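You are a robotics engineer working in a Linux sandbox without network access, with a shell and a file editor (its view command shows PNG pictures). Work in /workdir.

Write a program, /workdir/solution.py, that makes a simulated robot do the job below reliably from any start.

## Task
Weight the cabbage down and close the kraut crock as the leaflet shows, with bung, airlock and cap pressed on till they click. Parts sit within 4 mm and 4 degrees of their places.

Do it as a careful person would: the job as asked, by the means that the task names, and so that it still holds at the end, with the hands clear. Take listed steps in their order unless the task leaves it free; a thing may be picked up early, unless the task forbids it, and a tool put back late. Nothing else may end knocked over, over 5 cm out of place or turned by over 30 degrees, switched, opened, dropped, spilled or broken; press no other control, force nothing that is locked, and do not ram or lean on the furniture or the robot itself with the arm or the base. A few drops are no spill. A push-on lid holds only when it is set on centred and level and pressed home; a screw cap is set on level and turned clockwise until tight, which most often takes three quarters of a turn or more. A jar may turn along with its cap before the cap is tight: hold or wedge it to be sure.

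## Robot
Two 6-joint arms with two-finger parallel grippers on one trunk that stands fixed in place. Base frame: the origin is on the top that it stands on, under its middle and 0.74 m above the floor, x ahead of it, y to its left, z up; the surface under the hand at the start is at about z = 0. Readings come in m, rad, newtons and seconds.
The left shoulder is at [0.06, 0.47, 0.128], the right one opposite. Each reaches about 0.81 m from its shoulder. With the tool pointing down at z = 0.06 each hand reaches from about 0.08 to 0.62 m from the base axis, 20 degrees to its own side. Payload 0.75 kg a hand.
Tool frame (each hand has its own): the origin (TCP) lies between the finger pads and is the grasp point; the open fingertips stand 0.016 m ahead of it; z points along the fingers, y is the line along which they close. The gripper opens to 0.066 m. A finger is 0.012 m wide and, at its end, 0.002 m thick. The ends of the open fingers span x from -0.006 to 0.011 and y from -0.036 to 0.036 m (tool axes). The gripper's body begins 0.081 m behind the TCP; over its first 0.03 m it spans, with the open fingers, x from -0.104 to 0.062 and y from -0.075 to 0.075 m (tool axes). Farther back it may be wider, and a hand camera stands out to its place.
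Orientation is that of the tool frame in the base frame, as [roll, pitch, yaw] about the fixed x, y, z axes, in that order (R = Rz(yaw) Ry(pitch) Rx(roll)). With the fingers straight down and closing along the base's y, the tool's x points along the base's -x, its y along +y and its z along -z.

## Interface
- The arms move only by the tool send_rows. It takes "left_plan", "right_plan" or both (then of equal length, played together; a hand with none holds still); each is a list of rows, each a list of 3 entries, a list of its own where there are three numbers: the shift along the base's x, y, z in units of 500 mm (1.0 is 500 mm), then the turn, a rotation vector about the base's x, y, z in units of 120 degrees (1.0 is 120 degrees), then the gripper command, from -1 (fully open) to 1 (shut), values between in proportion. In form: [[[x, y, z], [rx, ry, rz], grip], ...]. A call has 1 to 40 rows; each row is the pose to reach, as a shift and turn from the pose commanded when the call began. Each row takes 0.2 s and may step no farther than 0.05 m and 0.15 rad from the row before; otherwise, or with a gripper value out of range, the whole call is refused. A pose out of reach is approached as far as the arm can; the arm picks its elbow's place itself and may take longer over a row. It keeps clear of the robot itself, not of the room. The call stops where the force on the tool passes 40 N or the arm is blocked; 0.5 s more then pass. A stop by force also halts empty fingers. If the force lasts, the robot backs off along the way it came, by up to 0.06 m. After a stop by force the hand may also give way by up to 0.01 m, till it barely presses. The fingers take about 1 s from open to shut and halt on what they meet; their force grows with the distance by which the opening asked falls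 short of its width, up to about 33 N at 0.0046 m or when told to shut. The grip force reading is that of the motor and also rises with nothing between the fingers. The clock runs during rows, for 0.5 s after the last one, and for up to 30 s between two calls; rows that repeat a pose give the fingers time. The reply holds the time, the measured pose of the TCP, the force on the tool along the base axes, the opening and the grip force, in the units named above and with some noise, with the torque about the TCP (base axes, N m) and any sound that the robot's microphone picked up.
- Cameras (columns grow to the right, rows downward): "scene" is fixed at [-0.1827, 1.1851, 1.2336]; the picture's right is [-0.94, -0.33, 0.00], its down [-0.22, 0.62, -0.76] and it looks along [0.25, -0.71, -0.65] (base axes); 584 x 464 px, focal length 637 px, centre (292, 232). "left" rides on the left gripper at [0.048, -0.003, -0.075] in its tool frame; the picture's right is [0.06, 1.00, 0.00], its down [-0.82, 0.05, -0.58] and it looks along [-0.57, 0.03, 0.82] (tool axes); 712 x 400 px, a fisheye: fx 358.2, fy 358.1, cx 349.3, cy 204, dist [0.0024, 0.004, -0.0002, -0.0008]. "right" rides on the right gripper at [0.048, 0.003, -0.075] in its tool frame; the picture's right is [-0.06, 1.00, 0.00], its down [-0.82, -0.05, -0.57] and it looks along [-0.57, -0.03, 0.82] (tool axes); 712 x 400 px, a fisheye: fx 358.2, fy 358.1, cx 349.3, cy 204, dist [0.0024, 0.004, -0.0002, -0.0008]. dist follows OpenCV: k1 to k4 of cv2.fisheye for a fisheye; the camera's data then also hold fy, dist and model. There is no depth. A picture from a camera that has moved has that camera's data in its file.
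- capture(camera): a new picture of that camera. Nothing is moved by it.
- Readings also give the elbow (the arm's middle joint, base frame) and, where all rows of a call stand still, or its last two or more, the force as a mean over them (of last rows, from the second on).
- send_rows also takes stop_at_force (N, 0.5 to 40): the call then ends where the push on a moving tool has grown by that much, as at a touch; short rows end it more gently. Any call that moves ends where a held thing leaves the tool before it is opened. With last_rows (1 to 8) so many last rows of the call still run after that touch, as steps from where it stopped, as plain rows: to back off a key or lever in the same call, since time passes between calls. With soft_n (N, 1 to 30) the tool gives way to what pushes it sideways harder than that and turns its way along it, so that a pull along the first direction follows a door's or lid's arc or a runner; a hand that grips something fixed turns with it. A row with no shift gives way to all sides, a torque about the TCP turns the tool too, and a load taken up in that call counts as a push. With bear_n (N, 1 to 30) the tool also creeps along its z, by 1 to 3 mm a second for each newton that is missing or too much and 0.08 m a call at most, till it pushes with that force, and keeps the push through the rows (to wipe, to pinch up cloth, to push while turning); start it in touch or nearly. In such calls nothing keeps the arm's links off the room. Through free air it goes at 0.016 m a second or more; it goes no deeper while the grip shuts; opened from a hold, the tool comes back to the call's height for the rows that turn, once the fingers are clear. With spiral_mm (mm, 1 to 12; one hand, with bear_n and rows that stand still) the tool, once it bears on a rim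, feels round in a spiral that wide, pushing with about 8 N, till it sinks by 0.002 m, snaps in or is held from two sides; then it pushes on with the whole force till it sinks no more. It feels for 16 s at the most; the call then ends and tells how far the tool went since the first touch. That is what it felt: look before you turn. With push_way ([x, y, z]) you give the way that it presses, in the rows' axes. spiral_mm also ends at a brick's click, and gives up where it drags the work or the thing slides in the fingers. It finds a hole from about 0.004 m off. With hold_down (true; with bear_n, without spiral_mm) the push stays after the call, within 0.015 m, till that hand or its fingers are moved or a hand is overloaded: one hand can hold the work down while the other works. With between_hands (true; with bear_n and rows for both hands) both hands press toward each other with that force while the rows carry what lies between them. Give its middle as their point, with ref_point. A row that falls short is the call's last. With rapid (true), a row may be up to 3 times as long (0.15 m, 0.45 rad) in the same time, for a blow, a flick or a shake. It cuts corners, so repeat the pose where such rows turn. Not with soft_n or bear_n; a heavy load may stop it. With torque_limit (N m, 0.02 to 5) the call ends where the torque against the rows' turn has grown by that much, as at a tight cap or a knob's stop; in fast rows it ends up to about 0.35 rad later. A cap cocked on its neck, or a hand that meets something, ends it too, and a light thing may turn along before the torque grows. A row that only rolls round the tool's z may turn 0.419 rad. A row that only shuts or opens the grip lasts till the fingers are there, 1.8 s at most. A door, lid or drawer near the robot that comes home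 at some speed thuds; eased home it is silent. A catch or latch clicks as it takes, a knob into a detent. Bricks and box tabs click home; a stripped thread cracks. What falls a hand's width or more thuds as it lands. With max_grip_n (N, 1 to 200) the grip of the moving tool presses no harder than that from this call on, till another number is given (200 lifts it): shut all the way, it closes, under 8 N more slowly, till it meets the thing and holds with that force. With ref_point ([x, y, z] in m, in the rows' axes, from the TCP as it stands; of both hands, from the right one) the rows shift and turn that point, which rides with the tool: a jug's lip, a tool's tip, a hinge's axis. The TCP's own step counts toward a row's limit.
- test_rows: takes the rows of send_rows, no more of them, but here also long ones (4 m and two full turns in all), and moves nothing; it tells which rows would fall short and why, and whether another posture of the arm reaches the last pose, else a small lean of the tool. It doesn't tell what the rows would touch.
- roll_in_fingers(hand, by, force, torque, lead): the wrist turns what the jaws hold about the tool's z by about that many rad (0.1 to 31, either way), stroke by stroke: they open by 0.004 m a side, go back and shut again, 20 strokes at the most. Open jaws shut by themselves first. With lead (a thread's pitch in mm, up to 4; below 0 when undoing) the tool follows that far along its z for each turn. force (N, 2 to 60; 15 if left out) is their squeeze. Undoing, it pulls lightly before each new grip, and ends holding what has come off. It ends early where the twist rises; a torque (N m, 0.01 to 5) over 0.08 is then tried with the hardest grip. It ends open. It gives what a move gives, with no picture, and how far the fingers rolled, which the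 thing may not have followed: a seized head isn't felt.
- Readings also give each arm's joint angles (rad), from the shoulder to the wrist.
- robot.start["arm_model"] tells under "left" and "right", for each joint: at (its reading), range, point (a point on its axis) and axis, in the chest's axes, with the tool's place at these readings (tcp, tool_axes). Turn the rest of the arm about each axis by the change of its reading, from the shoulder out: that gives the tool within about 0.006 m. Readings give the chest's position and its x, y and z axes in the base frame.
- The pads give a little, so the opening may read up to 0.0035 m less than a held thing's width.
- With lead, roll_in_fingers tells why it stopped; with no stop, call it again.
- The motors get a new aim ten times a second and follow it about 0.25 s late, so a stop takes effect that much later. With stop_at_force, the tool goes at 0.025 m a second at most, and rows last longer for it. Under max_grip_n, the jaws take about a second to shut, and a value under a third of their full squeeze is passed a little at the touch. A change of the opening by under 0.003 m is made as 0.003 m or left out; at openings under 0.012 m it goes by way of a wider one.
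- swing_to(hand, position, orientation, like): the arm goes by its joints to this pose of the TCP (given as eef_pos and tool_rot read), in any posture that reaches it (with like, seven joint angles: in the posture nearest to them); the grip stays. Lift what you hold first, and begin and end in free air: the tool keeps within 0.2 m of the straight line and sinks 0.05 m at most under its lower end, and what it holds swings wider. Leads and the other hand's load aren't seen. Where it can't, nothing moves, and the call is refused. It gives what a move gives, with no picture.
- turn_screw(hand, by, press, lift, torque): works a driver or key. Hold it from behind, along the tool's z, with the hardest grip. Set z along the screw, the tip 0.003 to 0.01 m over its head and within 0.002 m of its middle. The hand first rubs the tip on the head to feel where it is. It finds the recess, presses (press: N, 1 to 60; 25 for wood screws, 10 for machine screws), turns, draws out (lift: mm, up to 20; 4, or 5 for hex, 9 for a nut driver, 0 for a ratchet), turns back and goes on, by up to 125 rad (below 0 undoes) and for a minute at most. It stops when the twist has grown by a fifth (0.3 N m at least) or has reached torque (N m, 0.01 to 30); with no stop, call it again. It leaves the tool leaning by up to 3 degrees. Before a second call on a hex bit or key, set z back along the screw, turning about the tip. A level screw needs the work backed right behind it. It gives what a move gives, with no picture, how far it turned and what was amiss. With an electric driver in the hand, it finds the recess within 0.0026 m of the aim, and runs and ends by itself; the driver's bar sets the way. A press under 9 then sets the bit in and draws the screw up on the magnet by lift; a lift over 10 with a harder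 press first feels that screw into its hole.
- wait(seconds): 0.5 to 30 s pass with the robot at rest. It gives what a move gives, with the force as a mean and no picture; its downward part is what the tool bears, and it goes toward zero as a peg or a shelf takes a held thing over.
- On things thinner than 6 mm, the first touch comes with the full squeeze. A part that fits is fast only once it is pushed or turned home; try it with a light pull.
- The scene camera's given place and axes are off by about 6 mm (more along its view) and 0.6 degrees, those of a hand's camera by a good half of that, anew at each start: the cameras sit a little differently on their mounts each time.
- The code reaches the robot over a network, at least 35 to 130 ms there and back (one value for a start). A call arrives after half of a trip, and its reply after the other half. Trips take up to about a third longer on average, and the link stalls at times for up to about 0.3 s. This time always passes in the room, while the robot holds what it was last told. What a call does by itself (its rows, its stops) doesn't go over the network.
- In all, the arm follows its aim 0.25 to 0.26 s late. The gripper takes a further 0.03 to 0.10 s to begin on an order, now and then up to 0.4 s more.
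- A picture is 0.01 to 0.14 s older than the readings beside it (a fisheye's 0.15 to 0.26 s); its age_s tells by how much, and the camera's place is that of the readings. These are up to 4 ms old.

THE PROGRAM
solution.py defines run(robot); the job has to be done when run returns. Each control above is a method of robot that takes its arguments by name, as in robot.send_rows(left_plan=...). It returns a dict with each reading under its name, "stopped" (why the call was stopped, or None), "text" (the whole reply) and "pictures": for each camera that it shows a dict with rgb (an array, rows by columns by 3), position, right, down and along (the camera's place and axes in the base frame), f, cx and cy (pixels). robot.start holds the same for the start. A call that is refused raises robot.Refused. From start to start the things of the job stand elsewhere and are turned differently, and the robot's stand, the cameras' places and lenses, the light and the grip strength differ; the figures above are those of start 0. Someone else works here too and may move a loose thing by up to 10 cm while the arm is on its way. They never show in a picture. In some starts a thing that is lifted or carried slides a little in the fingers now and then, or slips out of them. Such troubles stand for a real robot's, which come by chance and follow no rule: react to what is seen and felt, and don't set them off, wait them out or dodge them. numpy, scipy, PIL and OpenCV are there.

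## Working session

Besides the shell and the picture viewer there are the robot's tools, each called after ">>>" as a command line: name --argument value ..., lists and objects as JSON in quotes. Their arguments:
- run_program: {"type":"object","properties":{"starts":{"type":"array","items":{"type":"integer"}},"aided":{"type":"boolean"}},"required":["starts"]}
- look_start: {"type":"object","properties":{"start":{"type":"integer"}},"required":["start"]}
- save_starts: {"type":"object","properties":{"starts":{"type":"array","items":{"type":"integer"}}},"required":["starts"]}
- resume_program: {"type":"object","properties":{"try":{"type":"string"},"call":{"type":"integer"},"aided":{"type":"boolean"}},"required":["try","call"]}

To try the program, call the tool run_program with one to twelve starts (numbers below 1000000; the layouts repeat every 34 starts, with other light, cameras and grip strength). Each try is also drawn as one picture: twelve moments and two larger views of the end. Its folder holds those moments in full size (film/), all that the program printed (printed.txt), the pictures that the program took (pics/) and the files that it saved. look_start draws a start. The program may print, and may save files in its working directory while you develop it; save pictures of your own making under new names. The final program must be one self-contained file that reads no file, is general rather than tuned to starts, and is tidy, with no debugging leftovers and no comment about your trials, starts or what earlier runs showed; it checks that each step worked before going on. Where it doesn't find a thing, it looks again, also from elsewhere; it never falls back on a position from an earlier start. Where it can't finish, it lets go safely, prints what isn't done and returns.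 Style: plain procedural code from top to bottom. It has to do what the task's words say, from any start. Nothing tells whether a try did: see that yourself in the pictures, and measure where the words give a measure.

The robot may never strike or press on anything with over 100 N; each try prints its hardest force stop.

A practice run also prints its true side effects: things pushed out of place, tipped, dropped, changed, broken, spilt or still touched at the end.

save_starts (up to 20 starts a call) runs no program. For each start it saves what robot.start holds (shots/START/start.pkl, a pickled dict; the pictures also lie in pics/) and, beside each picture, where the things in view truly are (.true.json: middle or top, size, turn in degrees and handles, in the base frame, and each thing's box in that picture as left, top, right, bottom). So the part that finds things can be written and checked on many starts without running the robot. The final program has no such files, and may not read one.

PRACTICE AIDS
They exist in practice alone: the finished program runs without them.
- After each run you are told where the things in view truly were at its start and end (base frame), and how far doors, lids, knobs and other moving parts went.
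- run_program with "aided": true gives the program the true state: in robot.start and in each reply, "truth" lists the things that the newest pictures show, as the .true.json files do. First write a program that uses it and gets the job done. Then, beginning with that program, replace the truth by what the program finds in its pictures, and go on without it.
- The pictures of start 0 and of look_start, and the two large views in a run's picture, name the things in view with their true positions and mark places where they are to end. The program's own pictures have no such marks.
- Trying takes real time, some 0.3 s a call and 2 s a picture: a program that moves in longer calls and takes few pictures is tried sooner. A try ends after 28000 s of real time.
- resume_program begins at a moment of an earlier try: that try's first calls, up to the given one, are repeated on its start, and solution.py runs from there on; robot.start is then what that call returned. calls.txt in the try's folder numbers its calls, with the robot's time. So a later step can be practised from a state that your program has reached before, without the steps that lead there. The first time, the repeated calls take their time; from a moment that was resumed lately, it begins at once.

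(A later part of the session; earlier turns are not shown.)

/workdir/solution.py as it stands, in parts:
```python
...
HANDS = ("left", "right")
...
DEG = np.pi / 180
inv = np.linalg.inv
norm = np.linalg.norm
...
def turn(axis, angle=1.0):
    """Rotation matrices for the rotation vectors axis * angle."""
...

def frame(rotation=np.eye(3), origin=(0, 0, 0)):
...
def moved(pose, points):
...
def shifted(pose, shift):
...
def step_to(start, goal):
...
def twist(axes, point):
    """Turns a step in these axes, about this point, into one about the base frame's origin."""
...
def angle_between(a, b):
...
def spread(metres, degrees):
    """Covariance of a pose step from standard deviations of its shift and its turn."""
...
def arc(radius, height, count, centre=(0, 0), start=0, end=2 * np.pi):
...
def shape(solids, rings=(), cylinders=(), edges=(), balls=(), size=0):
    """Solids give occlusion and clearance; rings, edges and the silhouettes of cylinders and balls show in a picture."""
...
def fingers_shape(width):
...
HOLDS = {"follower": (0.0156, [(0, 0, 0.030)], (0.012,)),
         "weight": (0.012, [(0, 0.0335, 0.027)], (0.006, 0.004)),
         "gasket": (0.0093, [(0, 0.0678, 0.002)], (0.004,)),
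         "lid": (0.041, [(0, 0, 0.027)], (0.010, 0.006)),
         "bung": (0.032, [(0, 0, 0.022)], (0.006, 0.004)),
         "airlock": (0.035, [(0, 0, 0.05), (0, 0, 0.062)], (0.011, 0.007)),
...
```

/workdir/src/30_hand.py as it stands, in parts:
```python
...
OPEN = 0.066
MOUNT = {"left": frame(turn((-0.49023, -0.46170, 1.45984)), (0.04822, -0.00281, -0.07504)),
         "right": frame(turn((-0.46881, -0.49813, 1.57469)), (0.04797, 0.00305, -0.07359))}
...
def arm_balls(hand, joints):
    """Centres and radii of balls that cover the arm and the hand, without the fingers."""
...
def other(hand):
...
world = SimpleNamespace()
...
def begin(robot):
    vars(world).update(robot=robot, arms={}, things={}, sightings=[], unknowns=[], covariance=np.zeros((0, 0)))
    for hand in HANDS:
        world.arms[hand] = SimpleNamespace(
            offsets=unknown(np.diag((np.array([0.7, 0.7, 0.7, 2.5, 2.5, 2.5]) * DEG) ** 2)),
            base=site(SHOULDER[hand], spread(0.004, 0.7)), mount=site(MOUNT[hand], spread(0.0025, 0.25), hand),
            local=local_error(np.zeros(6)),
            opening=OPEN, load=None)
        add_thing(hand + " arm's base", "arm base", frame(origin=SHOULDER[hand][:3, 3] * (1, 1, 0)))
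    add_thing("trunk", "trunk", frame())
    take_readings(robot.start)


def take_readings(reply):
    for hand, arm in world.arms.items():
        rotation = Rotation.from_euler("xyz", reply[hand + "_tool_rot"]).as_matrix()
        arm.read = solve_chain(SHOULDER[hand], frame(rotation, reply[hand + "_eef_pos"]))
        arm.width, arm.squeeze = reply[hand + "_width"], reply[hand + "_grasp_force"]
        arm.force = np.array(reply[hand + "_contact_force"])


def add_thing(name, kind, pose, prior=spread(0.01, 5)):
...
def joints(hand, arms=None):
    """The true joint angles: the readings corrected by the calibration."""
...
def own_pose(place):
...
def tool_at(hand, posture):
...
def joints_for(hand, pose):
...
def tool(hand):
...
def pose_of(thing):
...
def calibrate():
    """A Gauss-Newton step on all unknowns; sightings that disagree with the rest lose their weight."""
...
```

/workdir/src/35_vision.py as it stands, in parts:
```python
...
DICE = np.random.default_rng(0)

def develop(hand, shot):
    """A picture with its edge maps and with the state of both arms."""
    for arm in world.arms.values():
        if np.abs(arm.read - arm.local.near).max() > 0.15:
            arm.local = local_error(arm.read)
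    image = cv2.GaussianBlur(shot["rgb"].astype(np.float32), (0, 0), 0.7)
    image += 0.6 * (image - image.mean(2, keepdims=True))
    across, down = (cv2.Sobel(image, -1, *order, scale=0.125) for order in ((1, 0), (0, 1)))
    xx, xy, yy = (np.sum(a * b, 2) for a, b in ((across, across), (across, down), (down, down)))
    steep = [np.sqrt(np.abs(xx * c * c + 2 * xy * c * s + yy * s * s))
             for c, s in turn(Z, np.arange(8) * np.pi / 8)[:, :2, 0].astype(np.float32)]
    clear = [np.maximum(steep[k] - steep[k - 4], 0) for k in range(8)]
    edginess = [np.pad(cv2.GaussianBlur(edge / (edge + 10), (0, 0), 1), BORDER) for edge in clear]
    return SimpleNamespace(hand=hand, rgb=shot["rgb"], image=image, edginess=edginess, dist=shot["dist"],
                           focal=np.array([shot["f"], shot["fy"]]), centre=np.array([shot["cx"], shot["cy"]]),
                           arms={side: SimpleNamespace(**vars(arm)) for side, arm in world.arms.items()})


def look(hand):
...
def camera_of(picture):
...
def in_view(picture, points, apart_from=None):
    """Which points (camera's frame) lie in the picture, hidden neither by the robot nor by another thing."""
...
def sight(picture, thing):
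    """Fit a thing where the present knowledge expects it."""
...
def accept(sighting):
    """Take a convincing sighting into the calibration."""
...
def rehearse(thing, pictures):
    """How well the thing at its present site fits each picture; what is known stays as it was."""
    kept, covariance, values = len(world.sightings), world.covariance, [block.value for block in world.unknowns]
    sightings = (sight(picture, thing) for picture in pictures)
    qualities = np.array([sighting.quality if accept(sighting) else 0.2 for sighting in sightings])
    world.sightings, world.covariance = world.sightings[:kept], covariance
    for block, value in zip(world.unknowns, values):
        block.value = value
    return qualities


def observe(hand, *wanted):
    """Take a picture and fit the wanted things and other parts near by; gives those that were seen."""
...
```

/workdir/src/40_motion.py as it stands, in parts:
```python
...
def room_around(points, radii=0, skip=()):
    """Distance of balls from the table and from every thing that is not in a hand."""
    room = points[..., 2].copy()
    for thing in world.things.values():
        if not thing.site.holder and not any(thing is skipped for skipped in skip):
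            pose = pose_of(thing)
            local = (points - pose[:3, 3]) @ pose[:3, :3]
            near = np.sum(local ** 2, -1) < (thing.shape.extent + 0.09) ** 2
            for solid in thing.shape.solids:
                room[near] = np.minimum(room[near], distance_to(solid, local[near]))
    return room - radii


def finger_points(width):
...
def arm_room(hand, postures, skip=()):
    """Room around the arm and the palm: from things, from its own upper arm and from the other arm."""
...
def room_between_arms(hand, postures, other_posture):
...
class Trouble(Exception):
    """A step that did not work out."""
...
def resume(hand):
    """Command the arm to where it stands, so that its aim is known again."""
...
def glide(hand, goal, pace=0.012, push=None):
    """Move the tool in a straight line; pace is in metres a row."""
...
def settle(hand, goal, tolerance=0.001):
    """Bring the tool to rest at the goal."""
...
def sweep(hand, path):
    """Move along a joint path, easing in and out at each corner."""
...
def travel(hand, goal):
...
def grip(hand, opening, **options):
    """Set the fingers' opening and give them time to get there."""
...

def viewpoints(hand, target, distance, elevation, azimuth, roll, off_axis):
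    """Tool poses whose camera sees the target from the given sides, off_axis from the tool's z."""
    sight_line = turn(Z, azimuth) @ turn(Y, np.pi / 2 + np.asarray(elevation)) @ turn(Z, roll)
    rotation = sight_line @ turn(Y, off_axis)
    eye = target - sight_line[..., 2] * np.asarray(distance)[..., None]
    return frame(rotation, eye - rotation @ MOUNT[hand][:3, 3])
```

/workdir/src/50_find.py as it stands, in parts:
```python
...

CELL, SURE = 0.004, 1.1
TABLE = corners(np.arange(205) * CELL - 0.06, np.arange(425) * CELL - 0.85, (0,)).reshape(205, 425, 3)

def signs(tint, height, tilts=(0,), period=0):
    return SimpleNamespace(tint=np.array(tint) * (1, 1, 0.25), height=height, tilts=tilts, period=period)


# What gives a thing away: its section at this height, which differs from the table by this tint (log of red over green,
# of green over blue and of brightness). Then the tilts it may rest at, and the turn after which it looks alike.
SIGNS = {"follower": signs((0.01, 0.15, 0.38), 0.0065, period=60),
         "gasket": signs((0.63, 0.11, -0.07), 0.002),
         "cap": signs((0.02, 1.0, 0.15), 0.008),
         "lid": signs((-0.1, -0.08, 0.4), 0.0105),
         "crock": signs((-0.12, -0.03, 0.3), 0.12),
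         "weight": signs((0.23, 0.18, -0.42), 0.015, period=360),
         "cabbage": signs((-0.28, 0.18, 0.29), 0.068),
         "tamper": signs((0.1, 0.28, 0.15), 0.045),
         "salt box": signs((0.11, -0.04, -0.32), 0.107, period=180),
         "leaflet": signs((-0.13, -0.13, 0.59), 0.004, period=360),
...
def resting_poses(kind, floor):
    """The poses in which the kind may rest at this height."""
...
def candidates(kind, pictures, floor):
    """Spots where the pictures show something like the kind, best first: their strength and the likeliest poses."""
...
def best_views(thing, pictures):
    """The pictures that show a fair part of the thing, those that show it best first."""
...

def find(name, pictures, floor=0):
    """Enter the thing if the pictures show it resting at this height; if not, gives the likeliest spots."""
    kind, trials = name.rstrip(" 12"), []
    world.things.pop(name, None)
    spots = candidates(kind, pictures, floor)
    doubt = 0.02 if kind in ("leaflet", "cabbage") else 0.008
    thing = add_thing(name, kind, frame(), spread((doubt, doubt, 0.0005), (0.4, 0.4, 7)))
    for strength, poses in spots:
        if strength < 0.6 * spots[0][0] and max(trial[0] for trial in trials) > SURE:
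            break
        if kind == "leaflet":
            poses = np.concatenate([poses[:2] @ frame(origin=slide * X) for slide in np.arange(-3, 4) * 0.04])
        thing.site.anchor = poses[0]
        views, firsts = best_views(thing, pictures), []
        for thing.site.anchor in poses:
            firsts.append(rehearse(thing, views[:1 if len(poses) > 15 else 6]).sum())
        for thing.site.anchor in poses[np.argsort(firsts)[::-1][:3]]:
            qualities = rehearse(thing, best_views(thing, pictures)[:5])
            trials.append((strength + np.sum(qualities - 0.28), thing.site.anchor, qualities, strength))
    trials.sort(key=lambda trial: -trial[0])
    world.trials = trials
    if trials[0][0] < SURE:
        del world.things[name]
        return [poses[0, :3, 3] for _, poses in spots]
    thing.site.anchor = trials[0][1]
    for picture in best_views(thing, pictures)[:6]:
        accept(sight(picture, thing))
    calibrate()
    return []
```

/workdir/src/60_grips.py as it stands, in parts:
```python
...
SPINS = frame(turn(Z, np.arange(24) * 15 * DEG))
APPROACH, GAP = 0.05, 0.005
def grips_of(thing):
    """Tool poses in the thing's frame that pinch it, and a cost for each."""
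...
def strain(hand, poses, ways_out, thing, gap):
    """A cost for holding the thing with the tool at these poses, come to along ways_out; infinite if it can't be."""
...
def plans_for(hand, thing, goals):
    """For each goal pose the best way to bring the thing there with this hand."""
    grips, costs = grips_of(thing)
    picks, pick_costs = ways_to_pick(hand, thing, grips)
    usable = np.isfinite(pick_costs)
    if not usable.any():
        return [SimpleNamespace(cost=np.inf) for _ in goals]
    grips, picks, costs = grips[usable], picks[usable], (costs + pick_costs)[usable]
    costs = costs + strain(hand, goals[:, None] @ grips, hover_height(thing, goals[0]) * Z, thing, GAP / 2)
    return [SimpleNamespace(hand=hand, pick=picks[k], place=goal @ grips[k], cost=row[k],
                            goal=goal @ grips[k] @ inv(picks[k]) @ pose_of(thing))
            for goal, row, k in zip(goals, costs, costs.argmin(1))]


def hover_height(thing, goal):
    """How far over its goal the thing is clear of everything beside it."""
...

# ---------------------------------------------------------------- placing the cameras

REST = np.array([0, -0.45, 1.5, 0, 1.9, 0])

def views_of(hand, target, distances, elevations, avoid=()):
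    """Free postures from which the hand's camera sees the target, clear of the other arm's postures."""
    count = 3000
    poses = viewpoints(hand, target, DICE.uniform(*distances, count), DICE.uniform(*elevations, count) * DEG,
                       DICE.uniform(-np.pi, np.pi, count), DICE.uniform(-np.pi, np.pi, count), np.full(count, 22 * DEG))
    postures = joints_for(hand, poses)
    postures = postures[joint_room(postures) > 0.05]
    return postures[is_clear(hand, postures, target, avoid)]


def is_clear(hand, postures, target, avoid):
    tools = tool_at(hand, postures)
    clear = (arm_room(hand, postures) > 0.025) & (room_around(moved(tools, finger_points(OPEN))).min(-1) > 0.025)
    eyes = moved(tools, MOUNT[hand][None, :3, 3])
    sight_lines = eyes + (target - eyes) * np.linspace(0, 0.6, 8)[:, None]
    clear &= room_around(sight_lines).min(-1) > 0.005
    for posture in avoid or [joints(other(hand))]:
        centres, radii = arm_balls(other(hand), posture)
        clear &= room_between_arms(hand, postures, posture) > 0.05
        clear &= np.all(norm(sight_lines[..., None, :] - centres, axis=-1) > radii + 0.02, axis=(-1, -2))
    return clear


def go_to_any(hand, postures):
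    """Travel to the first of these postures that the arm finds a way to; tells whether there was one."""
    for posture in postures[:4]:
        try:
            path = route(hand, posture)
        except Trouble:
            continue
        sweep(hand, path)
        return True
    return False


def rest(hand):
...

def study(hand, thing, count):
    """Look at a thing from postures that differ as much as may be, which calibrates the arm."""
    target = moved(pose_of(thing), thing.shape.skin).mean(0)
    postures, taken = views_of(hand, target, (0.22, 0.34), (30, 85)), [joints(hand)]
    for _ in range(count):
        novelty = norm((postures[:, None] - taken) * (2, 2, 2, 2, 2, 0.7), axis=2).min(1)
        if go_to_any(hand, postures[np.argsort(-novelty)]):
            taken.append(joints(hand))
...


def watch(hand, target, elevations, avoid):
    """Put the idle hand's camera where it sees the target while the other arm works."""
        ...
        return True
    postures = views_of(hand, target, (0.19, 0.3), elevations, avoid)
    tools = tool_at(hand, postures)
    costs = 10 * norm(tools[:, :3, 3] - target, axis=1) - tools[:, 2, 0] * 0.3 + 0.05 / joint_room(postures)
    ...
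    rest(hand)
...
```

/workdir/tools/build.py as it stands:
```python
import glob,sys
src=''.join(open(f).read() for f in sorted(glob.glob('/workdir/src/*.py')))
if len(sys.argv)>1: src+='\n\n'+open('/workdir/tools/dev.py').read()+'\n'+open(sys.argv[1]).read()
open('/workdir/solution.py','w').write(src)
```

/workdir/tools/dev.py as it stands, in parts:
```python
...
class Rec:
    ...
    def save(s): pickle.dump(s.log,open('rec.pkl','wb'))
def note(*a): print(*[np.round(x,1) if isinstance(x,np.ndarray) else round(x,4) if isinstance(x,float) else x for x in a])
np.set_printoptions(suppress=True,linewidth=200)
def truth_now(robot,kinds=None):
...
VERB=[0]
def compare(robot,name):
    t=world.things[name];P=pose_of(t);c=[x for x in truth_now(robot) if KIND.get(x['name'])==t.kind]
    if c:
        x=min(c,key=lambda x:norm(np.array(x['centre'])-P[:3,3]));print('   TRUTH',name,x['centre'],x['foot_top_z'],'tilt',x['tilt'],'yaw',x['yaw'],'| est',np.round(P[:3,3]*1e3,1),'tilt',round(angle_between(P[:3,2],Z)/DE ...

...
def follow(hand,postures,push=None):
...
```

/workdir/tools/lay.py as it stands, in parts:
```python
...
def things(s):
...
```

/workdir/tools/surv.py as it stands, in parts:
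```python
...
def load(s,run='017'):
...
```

```bash
cd /workdir; export OMP_NUM_THREADS=1 OPENBLAS_NUM_THREADS=1
python - <<'E'
def sub(p,a,b,n=1):
    s=open(p).read();assert a in s,(p,a);open(p,'w').write(s.replace(a,b,n))
P='/workdir/src/'
sub(P+'30_hand.py',"vars(world).update(robot=robot, arms={}, things={}, sightings=[], unknowns=[], covariance=np.zeros((0, 0)))",
 "vars(world).update(robot=robot, arms={}, things={}, sightings=[], unknowns=[], covariance=np.zeros((0, 0)),\n                       headroom=0.25, clicks=0)")
sub(P+'30_hand.py',"def take_readings(reply):\n","def take_readings(reply):\n    world.clicks += any(sound in str(reply.get(\"heard\")) for sound in (\"snap\", \"click\"))\n")
sub(P+'40_motion.py','''    """Distance of balls from the table and from every thing that is not in a hand."""
    room = points[..., 2].copy()
''','''    """Distance of balls from the table, from its surroundings and from every thing that is not in a hand."""
    room = np.minimum(points - (-0.2, -0.69, world.headroom), (0.74, 0.72, 1) - points).min(-1)
''')
sub(P+'35_vision.py','''def develop(hand, shot):''','''def arms_now():
    return {hand: SimpleNamespace(**vars(arm)) for hand, arm in world.arms.items()}


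def develop(hand, shot):''')
sub(P+'35_vision.py',"arms={side: SimpleNamespace(**vars(arm)) for side, arm in world.arms.items()})","arms=arms_now())")
sub(P+'35_vision.py','''    """How well the thing at its present site fits each picture; what is known stays as it was."""''','''    """How well the thing at its present site fits each picture, and where; what is known stays as it was."""''')
sub(P+'35_vision.py','''    world.sightings, world.covariance = world.sightings[:kept], covariance
''','''    pose, world.sightings, world.covariance = own_pose(thing.site), world.sightings[:kept], covariance
''')
sub(P+'35_vision.py','''    return qualities
''','''    return qualities, pose
''')
s=open(P+'60_grips.py').read()
a=s.index('# ---------------------------------------------------------------- placing the cameras')
cams=s[a:];open(P+'60_grips.py','w').write(s[:a].rstrip()+'\n')
m=open(P+'40_motion.py').read();a=m.index('def viewpoints');vp=m[a:];open(P+'40_motion.py','w').write(m[:a].rstrip()+'\n')
cams=cams.replace('def views_of',vp+'\n\ndef views_of',1)
open(P+'45_cameras.py','w').write('\n\n'+cams)
s=open(P+'50_find.py').read()
s=s[:s.index('def find(name')]+'''def find(name, pictures, floor):
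    """Enter the thing if the pictures show it resting at this height; if not, gives the likeliest spots."""
    kind, trials = name.rstrip(" 12"), []
    spots = candidates(kind, pictures, floor)
    doubt = 0.02 if kind in ("leaflet", "cabbage") else 0.008
    thing = add_thing(name, kind, frame(), spread((doubt, doubt, 0.0005), (0.4, 0.4, 7)))
    for strength, poses in spots:
        if strength < 0.6 * spots[0][0] and max(trial[0] for trial in trials) > SIGNS[kind].sure:
            break
        if kind == "leaflet":
            poses = np.concatenate([poses[:2] @ frame(origin=slide * X) for slide in np.arange(-3, 4) * 0.04])
        thing.site.anchor = poses[0]
        views, firsts = best_views(thing, pictures)[:6 if kind == "leaflet" else 1], []
        for thing.site.anchor in poses:
            firsts.append(rehearse(thing, views)[0].sum())
        for thing.site.anchor in poses[np.argsort(firsts)[::-1][:3]]:
            qualities, pose = rehearse(thing, best_views(thing, pictures)[:5])
            trials.append((strength + np.sum(qualities - 0.28), pose, qualities, strength))
    trials.sort(key=lambda trial: -trial[0])
    world.trials = trials
    note('  find', name, floor, [(round(t[0], 2), t[2].round(2).tolist(), (t[1][:2, 3] * 1e3).round().tolist()) for t in (trials[0], *[t for t in trials if norm(t[1][:3, 3] - trials[0][1][:3, 3]) > 0.07][:1])])
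    if trials[0][0] < SIGNS[kind].sure:
        del world.things[name]
        return [poses[0, :3, 3] for _, poses in spots]
    thing.site.anchor = trials[0][1]
    if kind in ("crock", *HOLDS):
        for picture in best_views(thing, pictures)[:6]:
            accept(sight(picture, thing))
        calibrate()
    return []


def scan(hand, pictures, count):
    """Add pictures, taken from high up, of what those so far show least well."""
    cells = TABLE[25:180:8, 50:-50:8].reshape(-1, 3) + 0.015 * Z
    side = 1 if hand == "left" else -1

    def merits(picture):
        points = moved(inv(camera_of(picture)), cells)
        return in_view(picture, points) * 0.15 / np.maximum(np.sum(points ** 2, 1), 0.15)

    def merits_at(posture):
        arms = arms_now()
        arms[hand].read = posture - joints(hand) + arms[hand].read
        return merits(SimpleNamespace(**{**vars(pictures[-1]), "arms": arms}))

    rest(other(hand))
    pictures.append(look(hand))
    postures = DICE.uniform((-1.5, -0.7, 0.9, -0.5, 1.4, -1.2), (0.3, 0.3, 1.9, 0.5, 2.05, 1.2), (4000, 6))
    postures *= (side, 1, 1, side, 1, side)
    heights = tool_at(hand, postures)[:, 2, 3]
    postures = postures[(0.29 < heights) & (heights < 0.34)]
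    postures = postures[is_free(hand, postures, [REST])][:200]
    gains = np.array([merits_at(posture) for posture in postures]) * (side * cells[:, 1] > -0.1)
    for _ in range(count):
        need = np.exp(-sum(map(merits, pictures)))
        if go_to_any(hand, postures[np.argsort(-gains @ need)]):
            pictures.append(look(hand))


def peek(spot, pictures, count):
    """Add close pictures of a spot, from the hand that gets there best."""
    hand = "left" if spot[1] > 0 else "right"
    rest(other(hand))
    pictures += [look(hand) for _ in tour(hand, spot, count, (0.2, 0.3), (50, 85))]


def search(name, spots, pictures, floors):
    """Look for a thing at the given spots and then everywhere, until it is found."""
    world.things.pop(name, None)
    for attempt in range(4):
        for hand in HANDS if attempt else ():
            scan(hand, pictures, 3)
        for spot in spots[:3]:
            peek(spot, pictures, 3 if len(spots) == 1 else 2)
        for floor in floors[::-1]:
            spots = find(name, pictures, floor)
            if not spots:
                return
    raise Trouble(f"the {name} is nowhere to be seen")
'''
s=s.replace('CELL, SURE = 0.004, 1.1','CELL = 0.004').replace('''def signs(tint, height, tilts=(0,), period=0):
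    return SimpleNamespace(tint=np.array(tint) * (1, 1, 0.25), height=height, tilts=tilts, period=period)''','''def signs(tint, height, tilts=(0,), period=0, sure=1.3):
    return SimpleNamespace(tint=np.array(tint) * (1, 1, 0.25), height=height, tilts=tilts, period=period, sure=sure)''')
s=s.replace('0.29), 0.068)','0.29), 0.068, sure=0.55)').replace('0.107, period=180)','0.107, period=180, sure=1.1)')
s=s.replace("# of green over blue and of brightness). Then the tilts it may rest at, and the turn after which it looks alike.","# of green over blue and of brightness). Then the tilts it may rest at, the turn after which it looks alike, and the\n# evidence that is enough.")
open(P+'50_find.py','w').write(s)
s=open(P+'45_cameras.py').read()
a=s.index('def is_clear');b=s.index('def go_to_any')
s=s[:a]+'''def is_free(hand, postures, avoid):
    free = room_around(moved(tool_at(hand, postures), finger_points(OPEN))).min(-1) > 0.025
    for posture in avoid:
        free &= room_between_arms(hand, postures, posture) > 0.05
    return free & (arm_room(hand, postures) > 0.025)


def is_clear(hand, postures, target, avoid):
    """Which postures are free, with nothing between the camera and the target."""
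    avoid = avoid or [joints(other(hand))]
    eyes = moved(tool_at(hand, postures), MOUNT[hand][None, :3, 3])
    sight_lines = eyes + (target - eyes) * np.linspace(0, 0.6, 8)[:, None]
    clear = is_free(hand, postures, avoid) & (room_around(sight_lines).min(-1) > 0.005)
    for posture in avoid:
        centres, radii = arm_balls(other(hand), posture)
        clear &= np.all(norm(sight_lines[..., None, :] - centres, axis=-1) > radii + 0.02, axis=(-1, -2))
    return clear


'''+s[b:]
a=s.index('def study');b=s.index('def watch')
s=s[:a]+'''def tour(hand, target, count, distances, elevations):
    """Visit postures that see the target and differ as much as may be; yields at each."""
    postures, taken = views_of(hand, target, distances, elevations), [joints(hand)]
    for _ in range(count):
        novelty = norm((postures[:, None] - taken) * (2, 2, 2, 2, 2, 0.7), axis=2).min(1)
        if go_to_any(hand, postures[np.argsort(-novelty)]):
            taken.append(joints(hand))
            yield


def study(hand, count, *things):
    """Measure things from several sides, which also calibrates the arm; tells how often the first was seen."""
    target = moved(pose_of(things[0]), things[0].shape.skin).mean(0)
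    return sum(things[0].name in observe(hand, *things) for _ in tour(hand, target, count, (0.22, 0.34), (30, 85)))


'''+s[b:]
s=s.replace('''    postures = views_of(hand, target, (0.19, 0.3), elevations, avoid)
''','''    postures = views_of(hand, target, (0.19, 0.3), elevations, [*avoid, joints(other(hand))])
''')
open(P+'45_cameras.py','w').write(s)
E
cat > src/70_handling.py <<'E'


# ---------------------------------------------------------------- picking and placing

# How a part sits in the fingers, in the tool's axes: as it was gripped, or after sliding.
FIRM = spread((0.0007, 0.0004, 0.0007), (1, 1, 1.5))
SLID = spread((0.003, 0.0005, 0.004), (2.5, 8, 4))


def resite(thing, pose, prior):
    """Start afresh on where a thing stands; what earlier sightings taught about the arms is kept."""
    thing.site = site(pose, prior)


def site_in_hand(hand, pose, prior):
    pivot = inv(twist(np.eye(3), pose[:3, 3])) @ twist(np.eye(3), 0.01 * Z)
    return site(pose, pivot @ prior @ pivot.T, hand)


def is_holding(hand):
    arm = world.arms[hand]
    width = HOLDS[arm.load.kind][0]
    if arm.squeeze < 5:
        grip(hand, 0)
    return arm.squeeze > 5 and 0.45 * width < arm.width < width + 0.005


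def check_hold(hand):
    if not is_holding(hand):
        raise Trouble(f"the {world.arms[hand].load.name} is not in the fingers")


def gauge(hand, cameras, *beside):
    """Measure how the load sits in the fingers; it counts as having slid only if that fits clearly better."""
    thing, pictures = world.arms[hand].load, [look(camera) for camera in cameras]
    seen = [fixed for fixed in beside if [accept(sight(picture, fixed)) for picture in pictures].count(True)]
    before, trials = own_pose(thing.site), []
    for prior, handicap in ((FIRM, 0), (SLID, 0.05)):
        thing.site = site_in_hand(hand, before, prior)
        trials.append((rehearse(thing, pictures)[0].mean() - handicap, thing.site))
    thing.site = max(trials, key=lambda trial: trial[0])[1]
    seen += [thing] * any([accept(sight(picture, thing)) for picture in pictures])
    calibrate()
    note('    gauge', cameras, [round(t[0], 2) for t in trials], thing.site.value * 1e3, [t.name for t in seen])
    compare(world.robot, thing.name)
    return seen


def approach(plan):
    world.arms[plan.hand].opening = OPEN
    travel(plan.hand, joints_for(plan.hand, plan.pick @ frame(origin=-APPROACH * Z)))


def pick(plan, thing):
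    """From the approach pose, make sure of the thing, pinch it and lift it; tells whether it was there."""
    hand, arm = plan.hand, world.arms[plan.hand]
    if thing.name not in observe(hand, thing):
        return False
    goal = pose_of(thing) @ plan.grip
    arm.opening = HOLDS[thing.kind][0] + 2 * GAP
    for back in (0.025, 0.01, 0):
        glide(hand, goal @ frame(origin=-back * Z))
    settle(hand, goal)
    # The closing fingers bring the part to their middle.
    held = inv(tool(hand)) @ pose_of(thing)
    lift = hover_height(thing, pose_of(thing))
    thing.site, arm.load = site_in_hand(hand, shifted(held, -(held @ plan.grip)[1, 3] * Y), FIRM), thing
    grip(hand, 0)
    note('gripped', thing.name, arm.width, arm.squeeze, step_to(goal, tool(hand)) * 1e3)
    check_hold(hand)
    glide(hand, shifted(tool(hand), max(lift, 0.03) * Z))
    check_hold(hand)
    return True


def align(thing, goal, lift):
    """The tool pose that brings the held thing to this height over the goal."""
    return shifted(goal, lift * Z) @ inv(own_pose(thing.site))


def best_goal(hand, goals):
    """Of these goal poses, the one that the load gets to best as it is held."""
    thing = world.arms[hand].load
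    costs = strain(hand, align(thing, goals, 0), hover_height(thing, goals[0]) * Z, thing, GAP / 2)
    if not np.isfinite(costs.min()):
        raise Trouble(f"the {thing.name} can't be set down as it is held")
    return goals[costs.argmin()]


def lower(hand, goal, force, past):
    """Lower the load in short steps until it clicks, bears with this force or is that far past the goal."""
    arm, push, clicks = world.arms[hand], 0, world.clicks
    height = step_to(goal, pose_of(arm.load))[2]
    while height > 0.001 - past and push < force + 12 and world.clicks == clicks:
        aim = max(height - 0.004, -past) if force < 10 else height - 0.0025
        reply = follow(hand, [joints_for(hand, align(arm.load, goal, aim))] * 2, push)
        before, height = height, step_to(goal, pose_of(arm.load))[2]
        note('      lower', push, step_to(goal, pose_of(arm.load)) * 1e3, arm.force, arm.width, reply.get('heard'))
        check_hold(hand)
        if before - height > 0.001:
            push = max(push - 2, 0)
        elif push and arm.force[2] > (force if height < 0.006 else 10):
            break
        else:
            push += 3
    return height


def let_go(hand, lift):
    """Open the fingers and draw them off upward."""
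    arm = world.arms[hand]
    thing = arm.load
    glide(hand, tool(hand), push=0)
    resite(thing, pose_of(thing), spread(0.002, 2))
    arm.load = None
    grip(hand, min(HOLDS[thing.kind][0] + 1.6 * GAP, OPEN))
    glide(hand, shifted(tool(hand), max(lift, 0.03) * Z))
    grip(hand, OPEN)


def set_down(hand, goal):
    """Put the load on the table and measure how it came to rest."""
    thing = world.arms[hand].load
    travel(hand, joints_for(hand, align(thing, goal, 0.03)))
    check_hold(hand)
    gauge(hand, [hand])
    settle(hand, align(thing, goal, 0.008), 0.002)
    lower(hand, goal, 6, 0.006)
    let_go(hand, 0.04)
    resite(thing, goal, spread((0.003, 0.003, 0.0005), (1, 1, 4)))
    if observe(hand, thing).count(thing.name) + study(hand, 1, thing) < 2:
        lose(thing)


def lose(thing):
    """Forget where a thing is, but for a hint."""
    world.lost[thing.name] = pose_of(thing)[:3, 3]
    del world.things[thing.name]
E
cat > src/80_job.py <<'E'


# ---------------------------------------------------------------- the job

def step_of(name, support, height, drop=0.0, clicks=False):
    return SimpleNamespace(name=name, support=support, height=height, drop=drop, clicks=clicks)


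# The leaflet's steps: each part, what it sits on and how high, and from how far over its seat it is let go.
STEPS = [step_of("follower", "crock", 0.070),
         step_of("weight 1", "follower", 0.007),
         step_of("weight 2", "follower", 0.007),
         step_of("gasket", "crock", 0.122, drop=0.015),
         step_of("lid", "crock", 0.1193),
         step_of("bung", "lid", 0.0225, clicks=True),
         step_of("airlock", "bung", 0.0057, clicks=True),
         step_of("float", "airlock", 0.042, drop=0.019),
         step_of("cap", "airlock", 0.072, clicks=True)]
# The plainest things come first: finding them calibrates the arms for the rest.
SOUGHT = ["follower", "lid", "gasket", "cap", "weight 1", "weight 2", "crock", "float", "block", "cabbage 1", "cabbage 2",
          "tamper", "salt box", "leaflet", "rest", "bung", "airlock"]
REST_HEIGHT = 0.016


def wake():
    """Raise both arms and find how each camera sits on its hand."""
    for hand in HANDS:
        resume(hand)
        sweep(hand, [joints(hand), np.r_[joints(hand)[0], REST[1:]], REST])
        fingers = SimpleNamespace(kind="fingers", shape=fingers_shape(world.arms[hand].width),
                                  site=site(np.eye(4), spread(0.0001, 0.05), hand))
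        accept(sight(look(hand), fingers))


def floors_of(name):
    return [0, REST_HEIGHT] if name == "gasket" else [0]


def survey():
    """Find the parts and whatever may be in the way."""
    pictures, spots = [], {}
    for count in (7, 3, 3):
        for hand in HANDS:
            scan(hand, pictures, count)
        for name in SOUGHT:
            if name not in world.things:
                spots[name] = find(name, pictures, floors_of(name)[-1])
        if count < 7 and not any(spots[name] for name in SOUGHT if name not in ("bung", "airlock")):
            break
    world.headroom = 0
    for name in ["crock"] + [step.name for step in STEPS]:
        if name not in world.things:
            search(name, spots[name], pictures, floors_of(name))
    for hand in HANDS:
        rest(other(hand))
        study(hand, 4, world.things["crock"])


def seat_of(step):
    """The part's place; the second weight lies opposite the first."""
    seat = frame(origin=pose_of(world.things[step.support])[:3, 3] + step.height * Z)
    if step.name == "weight 2":
        seat[:3, :3] = turn(Z, np.pi + np.arctan2(*pose_of(world.things["weight 1"])[1::-1, 0]))
    return seat


def seats_of(step):
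    """The poses at its place that the part may be given."""
    seats = seat_of(step) @ SPINS
    if step.name == "weight 1":
        costs = [np.minimum([plan.cost for plan in best_plans(weight, seats)], placing_costs(weight, seats) + 20)
                 for weight in (world.things["weight 1"], world.things["weight 2"])]
        return seats[[np.argmin(costs[0] + np.roll(costs[1], len(seats) // 2))]]
    return seats[:1] if step.name == "weight 2" else seats


def best_plans(thing, goals):
    return [min(pair, key=lambda plan: plan.cost) for pair in zip(*(plans_for(hand, thing, goals) for hand in HANDS))]


def placing_costs(thing, goals):
    """What it costs to set the thing at each goal, if it could be gripped at will."""
    grips, costs = grips_of(thing)
    lift = hover_height(thing, goals[0]) * Z
    return np.min([(costs + strain(hand, goals[:, None] @ grips, lift, thing, GAP / 2)).min(1) for hand in HANDS], 0)


def free_poses(thing, count):
    """Some poses in which the thing may rest on a clear stretch of the table."""
    spots = DICE.uniform((0.12, -0.45, 0), (0.5, 0.45, 0), (600, 3))
    ring = arc(thing.shape.extent, 0.02, 12)[:, :3]
    room = room_around(spots[:, None] + np.vstack([ring, ring * (0.4, 0.4, 1)]), skip=[thing]).min(1)
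    spots = spots[np.argsort(-room, kind="stable")[:max(np.sum(room > 0.015), 5)]]
    poses = np.array(resting_poses(thing.kind, 0))
    poses = SPINS[DICE.integers(len(SPINS), size=count)] @ poses[DICE.integers(len(poses), size=count)]
    return shifted(poses, spots[DICE.integers(len(spots), size=count)])


def relay_plan(thing, seats, limit):
    """A way to lay the thing elsewhere on the table, from where it can be brought to its seat."""
    firsts = sorted(best_plans(thing, free_poses(thing, 300)), key=lambda plan: plan.cost)
    here, best = thing.site, None
    for first in firsts[:40]:
        if first.cost < limit:
            thing.site = SimpleNamespace(anchor=first.goal, value=np.zeros(6), holder=None)
            total = first.cost + min(plan.cost for plan in best_plans(thing, seats[::2]))
            if total < limit:
                limit, best = total, first
    thing.site = here
    return best


def make_way(plan, thing):
    """The worker's postures for this plan; the other arm gets out of their way."""
    lift = hover_height(thing, plan.goal) * Z
    poses = [plan.pick, plan.pick @ frame(origin=-APPROACH * Z), plan.place, shifted(plan.place, lift)]
    postures, idle = list(joints_for(plan.hand, np.array(poses))), other(plan.hand)
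    if not is_free(idle, joints(idle)[None], postures)[0]:
        rest(idle)
    return postures


def insert(hand, step, goal, cameras):
    """Bring the load over its seat and lower it in; tells whether it came to sit."""
    thing, support = world.arms[hand].load, world.things[step.support]
    gauge(hand, [hand])
    goal = best_goal(hand, goal[None] if thing.kind == "weight" else goal @ SPINS)
    lift = hover_height(thing, goal)
    travel(hand, joints_for(hand, align(thing, goal, lift + 0.005)))
    for attempt in range(3):
        check_hold(hand)
        glide(hand, align(thing, goal, lift))
        if not any(seen is not thing for seen in gauge(hand, cameras, *{support.name: support, "crock": world.things["crock"]}.values())):
            lose(world.things["crock"])
            raise Trouble("the crock is not where it was")
        seat, clicks = seat_of(step), world.clicks
        goal = shifted(seat if step.name == "weight 2" else frame(goal[:3, :3], seat[:3, 3]), step.drop * Z)
        settle(hand, align(thing, goal, max(lift - step.drop - 0.007, 0)))
        note('aligned', step_to(goal, pose_of(thing)) * 1e3)
        height = lower(hand, goal, 33 if step.clicks else 8, 0 if step.drop else 0.01)
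        goal = shifted(goal, -step.drop * Z)
        if world.clicks > clicks if step.clicks else height < 0.004:
            let_go(hand, lift)
            return goal
    raise Trouble(f"the {thing.name} doesn't go home")


def is_seated(step, goal, cameras):
    """Look whether the part sits in its place; if it can't be seen there, it counts as lost."""
    thing = world.things[step.name]
    resite(thing, goal, spread(0.0005, 0.5) if step.clicks else spread(0.002, 2.5))
    wanted = thing, world.things[step.support]
    seen = sum(thing.name in observe(camera, *wanted) for camera in cameras)
    for hand in cameras[::-1]:
        if seen < 2:
            rest(other(hand))
            seen += study(hand, 2, *wanted)
    miss, tilt = step_to(seat_of(step), pose_of(thing)), angle_between(pose_of(thing)[:3, 2], Z)
    note('seated?', step.name, seen, miss[:3] * 1e3, tilt / DEG)
    compare(world.robot, thing.name)
    if not seen:
        lose(thing)
    return seen and norm(miss[:3]) < 0.0035 and (tilt < 3.5 * DEG or step.name == "float")


def attempt(step):
    """One go at a step; tells whether the part now sits in its place."""
    thing, seats = world.things[step.name], seats_of(step)
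    plan = min(best_plans(thing, seats), key=lambda plan: plan.cost)
    relay = relay_plan(thing, seats, plan.cost - 3) if plan.cost > 16 else None
    note('==', step.name, plan.cost, relay and relay.cost)
    plan = relay or plan
    if not np.isfinite(plan.cost):
        raise Trouble(f"no way to grip the {thing.name} is free")
    hand, postures = plan.hand, make_way(plan, thing)
    note('  ', hand, 'lean', angle_between(plan.pick[:3, 2], -Z) / DEG, angle_between(plan.place[:3, 2], -Z) / DEG, postures[0], postures[2])
    approach(plan)
    elevations = (45, 60) if step.height < 0.1 and thing.kind in ("follower", "weight") else (15, 35)
    watched = not relay and watch(other(hand), seats[0, :3, 3] + 0.02 * Z, elevations, postures)
    if not pick(plan, thing):
        lose(thing)
        raise Trouble(f"the {thing.name} is not where it was")
    if relay:
        set_down(hand, plan.goal)
        return False
    cameras = [other(hand)] * watched + [hand]
    return is_seated(step, insert(hand, step, plan.goal, cameras), cameras)


def free_hands():
    """Put down what a hand still holds, and bring both arms to rest."""
    for hand in sorted(HANDS, key=lambda hand: world.arms[hand].load is not None):
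        arm = world.arms[hand]
        if arm.load and not is_holding(hand):
            lose(arm.load)
            arm.load = None
        if arm.load:
            glide(hand, shifted(tool(hand), hover_height(arm.load, pose_of(arm.load)) * Z))
            gauge(hand, [hand])
            set_down(hand, best_goal(hand, free_poses(arm.load, 1500)))
        arm.opening = OPEN
        rest(hand)


def find_lost():
    for name in list(world.lost):
        search(name, [world.lost[name] * (1, 1, 0)], [], floors_of(name))
        del world.lost[name]


def install(step):
    troubled = False
    for _ in range(8):
        try:
            if troubled:
                free_hands()
            find_lost()
            troubled = False
            if attempt(step):
                return
        except Trouble as trouble:
            print(f"{step.name}: {trouble}")
            troubled = True
    raise Trouble(f"the {step.name} could not be put in its place")


def run(robot):
    begin(robot)
    undone = list(STEPS)
    try:
        wake()
        survey()
        while undone:
            install(undone[0])
            undone.pop(0)
    except (Trouble, robot.Refused) as trouble:
        print(f"Stopped: {trouble}. Not done: {', '.join(step.name for step in undone)}.")
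    try:
        free_hands()
    except (Trouble, robot.Refused) as trouble:
        print(f"The arms are not at rest: {trouble}.")
E
python - <<'E'
def sub(p,a,b,n=1):
    s=open(p).read();assert a in s,(p,a);open(p,'w').write(s.replace(a,b,n))
P='/workdir/src/'
sub(P+'30_hand.py','headroom=0.25, clicks=0','headroom=0.25, clicks=0, lost={}')
sub(P+'60_grips.py','hand=hand, pick=picks[k],','hand=hand, pick=picks[k], grip=inv(pose_of(thing)) @ picks[k],')
s=open('/workdir/tools/dev.py').read()
s=s.replace("def compare(robot,name):\n    t=world.things[name]","def compare(robot,name):\n    if not any('truth' in r for _,_,r,_ in robot.log[-3:]): return\n    t=world.things[name]")
s=s.replace("def note(*a): print(","import time as _time\nT0=_time.time()\ndef note(*a):\n    if hasattr(world.robot,'log'): print(f'[{len(world.robot.log)-1} {_time.time()-T0:.0f}s]',")
s=s.replace("for x in a])\nnp.set","for x in a],flush=True)\nnp.set")
open('/workdir/tools/dev.py','w').write(s)
E
cat > exp/full.py <<'E'
_run=run
def run(robot):
    robot=Rec(robot)
    try: _run(robot)
    finally: robot.save()
E
python tools/build.py exp/full.py; python -c "import ast;ast.parse(open('solution.py').read())"; python -m pyflakes solution.py 2>&1 | head
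```

```text
python3.13: No module named pyflakes
```

>>> run_program --starts '[103]' --aided true

```text
start 103: the program ran to its end; ended at 608 s after 247 calls; force stops 0; side effects: none; picture: runs/018_start103/film.png
truly, at the start (base frame, m): kraut crock middle [0.232, -0.001, 0.066], turned -88.0 degrees; wooden follower middle [0.215, 0.169, 0.022], turned -76.0 degrees; half weight middle [0.197, 0.338, 0.017], turned -14.0 degrees; half weight middle [0.539, 0.337, 0.017], turned -77.0 degrees; rubber gasket middle [0.426, 0.109, 0.018], turned -103.0 degrees; crock lid middle [0.244, -0.212, 0.019], turned -88.0 degrees; red float middle [0.203, -0.415, 0.017], turned -146.0 degrees; rubber bung middle [0.252, -0.327, 0.014], turned -138.0 degrees; airlock middle [0.361, -0.418, 0.018], turned -109.0 degrees; airlock cap middle [0.378, -0.273, 0.007], turned 90.0 degrees; ring rest middle [0.426, 0.109, 0.008], turned -103.0 degrees; drying block middle [0.405, -0.165, 0.015], turned -90.0 degrees; kraut tamper middle [0.48, -0.52, 0.127], turned -90.0 degrees; pickling salt box middle [0.3, -0.55, 0.055], turned -98.0 degrees; leaflet middle [0.636, 0.007, 0.133], turned -88.0 degrees
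truly, at the end (base frame, m): kraut crock middle [0.232, -0.001, 0.066], turned -88.0 degrees; wooden follower middle [0.232, -0.002, 0.092], turned -75.0 degrees; half weight middle [0.224, -0.033, 0.094], turned 163.0 degrees; half weight middle [0.239, 0.027, 0.094], turned -16.0 degrees; rubber gasket middle [0.426, 0.109, 0.018], turned -103.0 degrees; crock lid middle [0.244, -0.212, 0.019], turned -88.0 degrees; red float middle [0.203, -0.415, 0.017], turned -146.0 degrees; rubber bung middle [0.252, -0.327, 0.014], turned -138.0 degrees; airlock middle [0.361, -0.418, 0.018], turned -109.0 degrees; airlock cap middle [0.378, -0.273, 0.007], turned 90.0 degrees; cabbage middle [0.3, 0.565, 0.068], turned -70.0 degrees; pickling salt box middle [0.3, -0.55, 0.055], turned -98.0 degrees; kraut tamper middle [0.48, -0.52, 0.127], turned -90.0 degrees; cabbage middle [0.5, 0.545, 0.068], turned 50.0 degrees
t 2']
   TRUTH weight 2 [0.195, 0.339, 0.044] [0.028, 0.061] tilt 0 yaw -14.0 | est [182.8 312.   28.2] tilt 0.9
[221 375s]     gauge ['right', 'left'] [np.float64(0.4), np.float64(0.44)] [  0.1   0.8   7.9 -33.6   7.4   3.9] ['crock', 'weight 2']
   TRUTH weight 2 [0.225, -0.03, 0.14] [0.123, 0.157] tilt 1 yaw 163.0 | est [231.9   0.1 122.8] tilt 1.7
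[224 377s] aligned [ 0.2  0.  46.9 -0.   2.5  2.9]
[225 378s]       lower 0 [ 0.2 -1.1 43.9 -0.8 -0.3 -1.3] [  2.7 -10.6   2. ] 0.0126 None
[226 379s]       lower 0 [ 0.3 -1.3 37.9 -0.8 -0.3 -3.5] [  3.6 -14.8   1.6] 0.0126 None
[227 379s]       lower 0 [ 0.2 -0.9 32.1  1.7  1.  -3.5] [  5.  -17.2   1.1] 0.0126 None
[228 380s]       lower 0 [ 0.6 -1.7 26.7 -1.  -1.3 -5. ] [  4.1 -16.1   1.8] 0.0126 None
[229 381s]       lower 0 [ 0.4 -1.7 22.4 -1.  -1.4 -4.2] [  4.3 -13.7   1. ] 0.0126 None
[230 382s]       lower 0 [ 0.5 -1.9 17.8 -2.  -1.2 -3.5] [  3.7 -14.3   1.3] 0.0126 None
[231 383s]       lower 0 [ 0.3 -1.  11.3  1.5 -0.  -6.5] [  4.9 -16.1   1.7] 0.0126 None
[232 384s]       lower 0 [ 0.5 -1.8  7.7 -1.6 -0.2 -7. ] [  3.8 -13.7   1.4] 0.0126 None
[233 384s]       lower 0 [ 0.7 -1.9  4.8 -4.1 -1.6 -7.3] [  2.9 -11.5   1.8] 0.0126 None
[234 385s]       lower 0 [ 0.6 -2.3  2.8 -6.  -1.  -7.7] [  3.2 -10.6   0.7] 0.0126 None
[235 386s]       lower 0 [ 0.8 -2.2  0.5 -7.9 -0.6 -4. ] [  3.2 -14.6   2.9] 0.0126 None
[236 387s]       lower 0 [ 0.7 -2.4  0.  -9.4 -2.5 -0.1] [  3.3 -14.1   5.3] 0.0126 None
[237 389s]       lower 3 [  0.7  -2.6  -0.3 -12.4  -5.8  -2.5] [  3.2 -10.7   7.7] 0.0126 None
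[238 390s]       lower 6 [  0.8  -2.6  -0.6 -12.4  -5.7  -2.5] [  2.5 -10.1  13.7] 0.0126 None
[244 395s] seated? weight 2 2 [ 1.  -2.6 -0.4] 0.2842
   TRUTH weight 2 [0.239, 0.027, 0.094] [0.077, 0.11] tilt 0 yaw -16.0 | est [230.9  -1.5  76.6] tilt 0.3
[244 397s] == gasket inf None
gasket: no way to grip the gasket is free
[247 406s] == gasket inf None
gasket: no way to grip the gasket is free
[247 407s] == gasket inf None
gasket: no way to grip the gasket is free
[247 408s] == gasket inf None
gasket: no way to grip the gasket is free
[247 409s] == gasket inf None
gasket: no way to grip the gasket is free
[247 410s] == gasket inf None
gasket: no way to grip the gasket is free
[247 412s] == gasket inf None
gasket: no way to grip the gasket is free
[247 413s] == gasket inf None
gasket: no way to grip the gasket is free
Stopped: the gasket could not be put in its place. Not done: gasket, lid, bung, airlock, float, cap.
```

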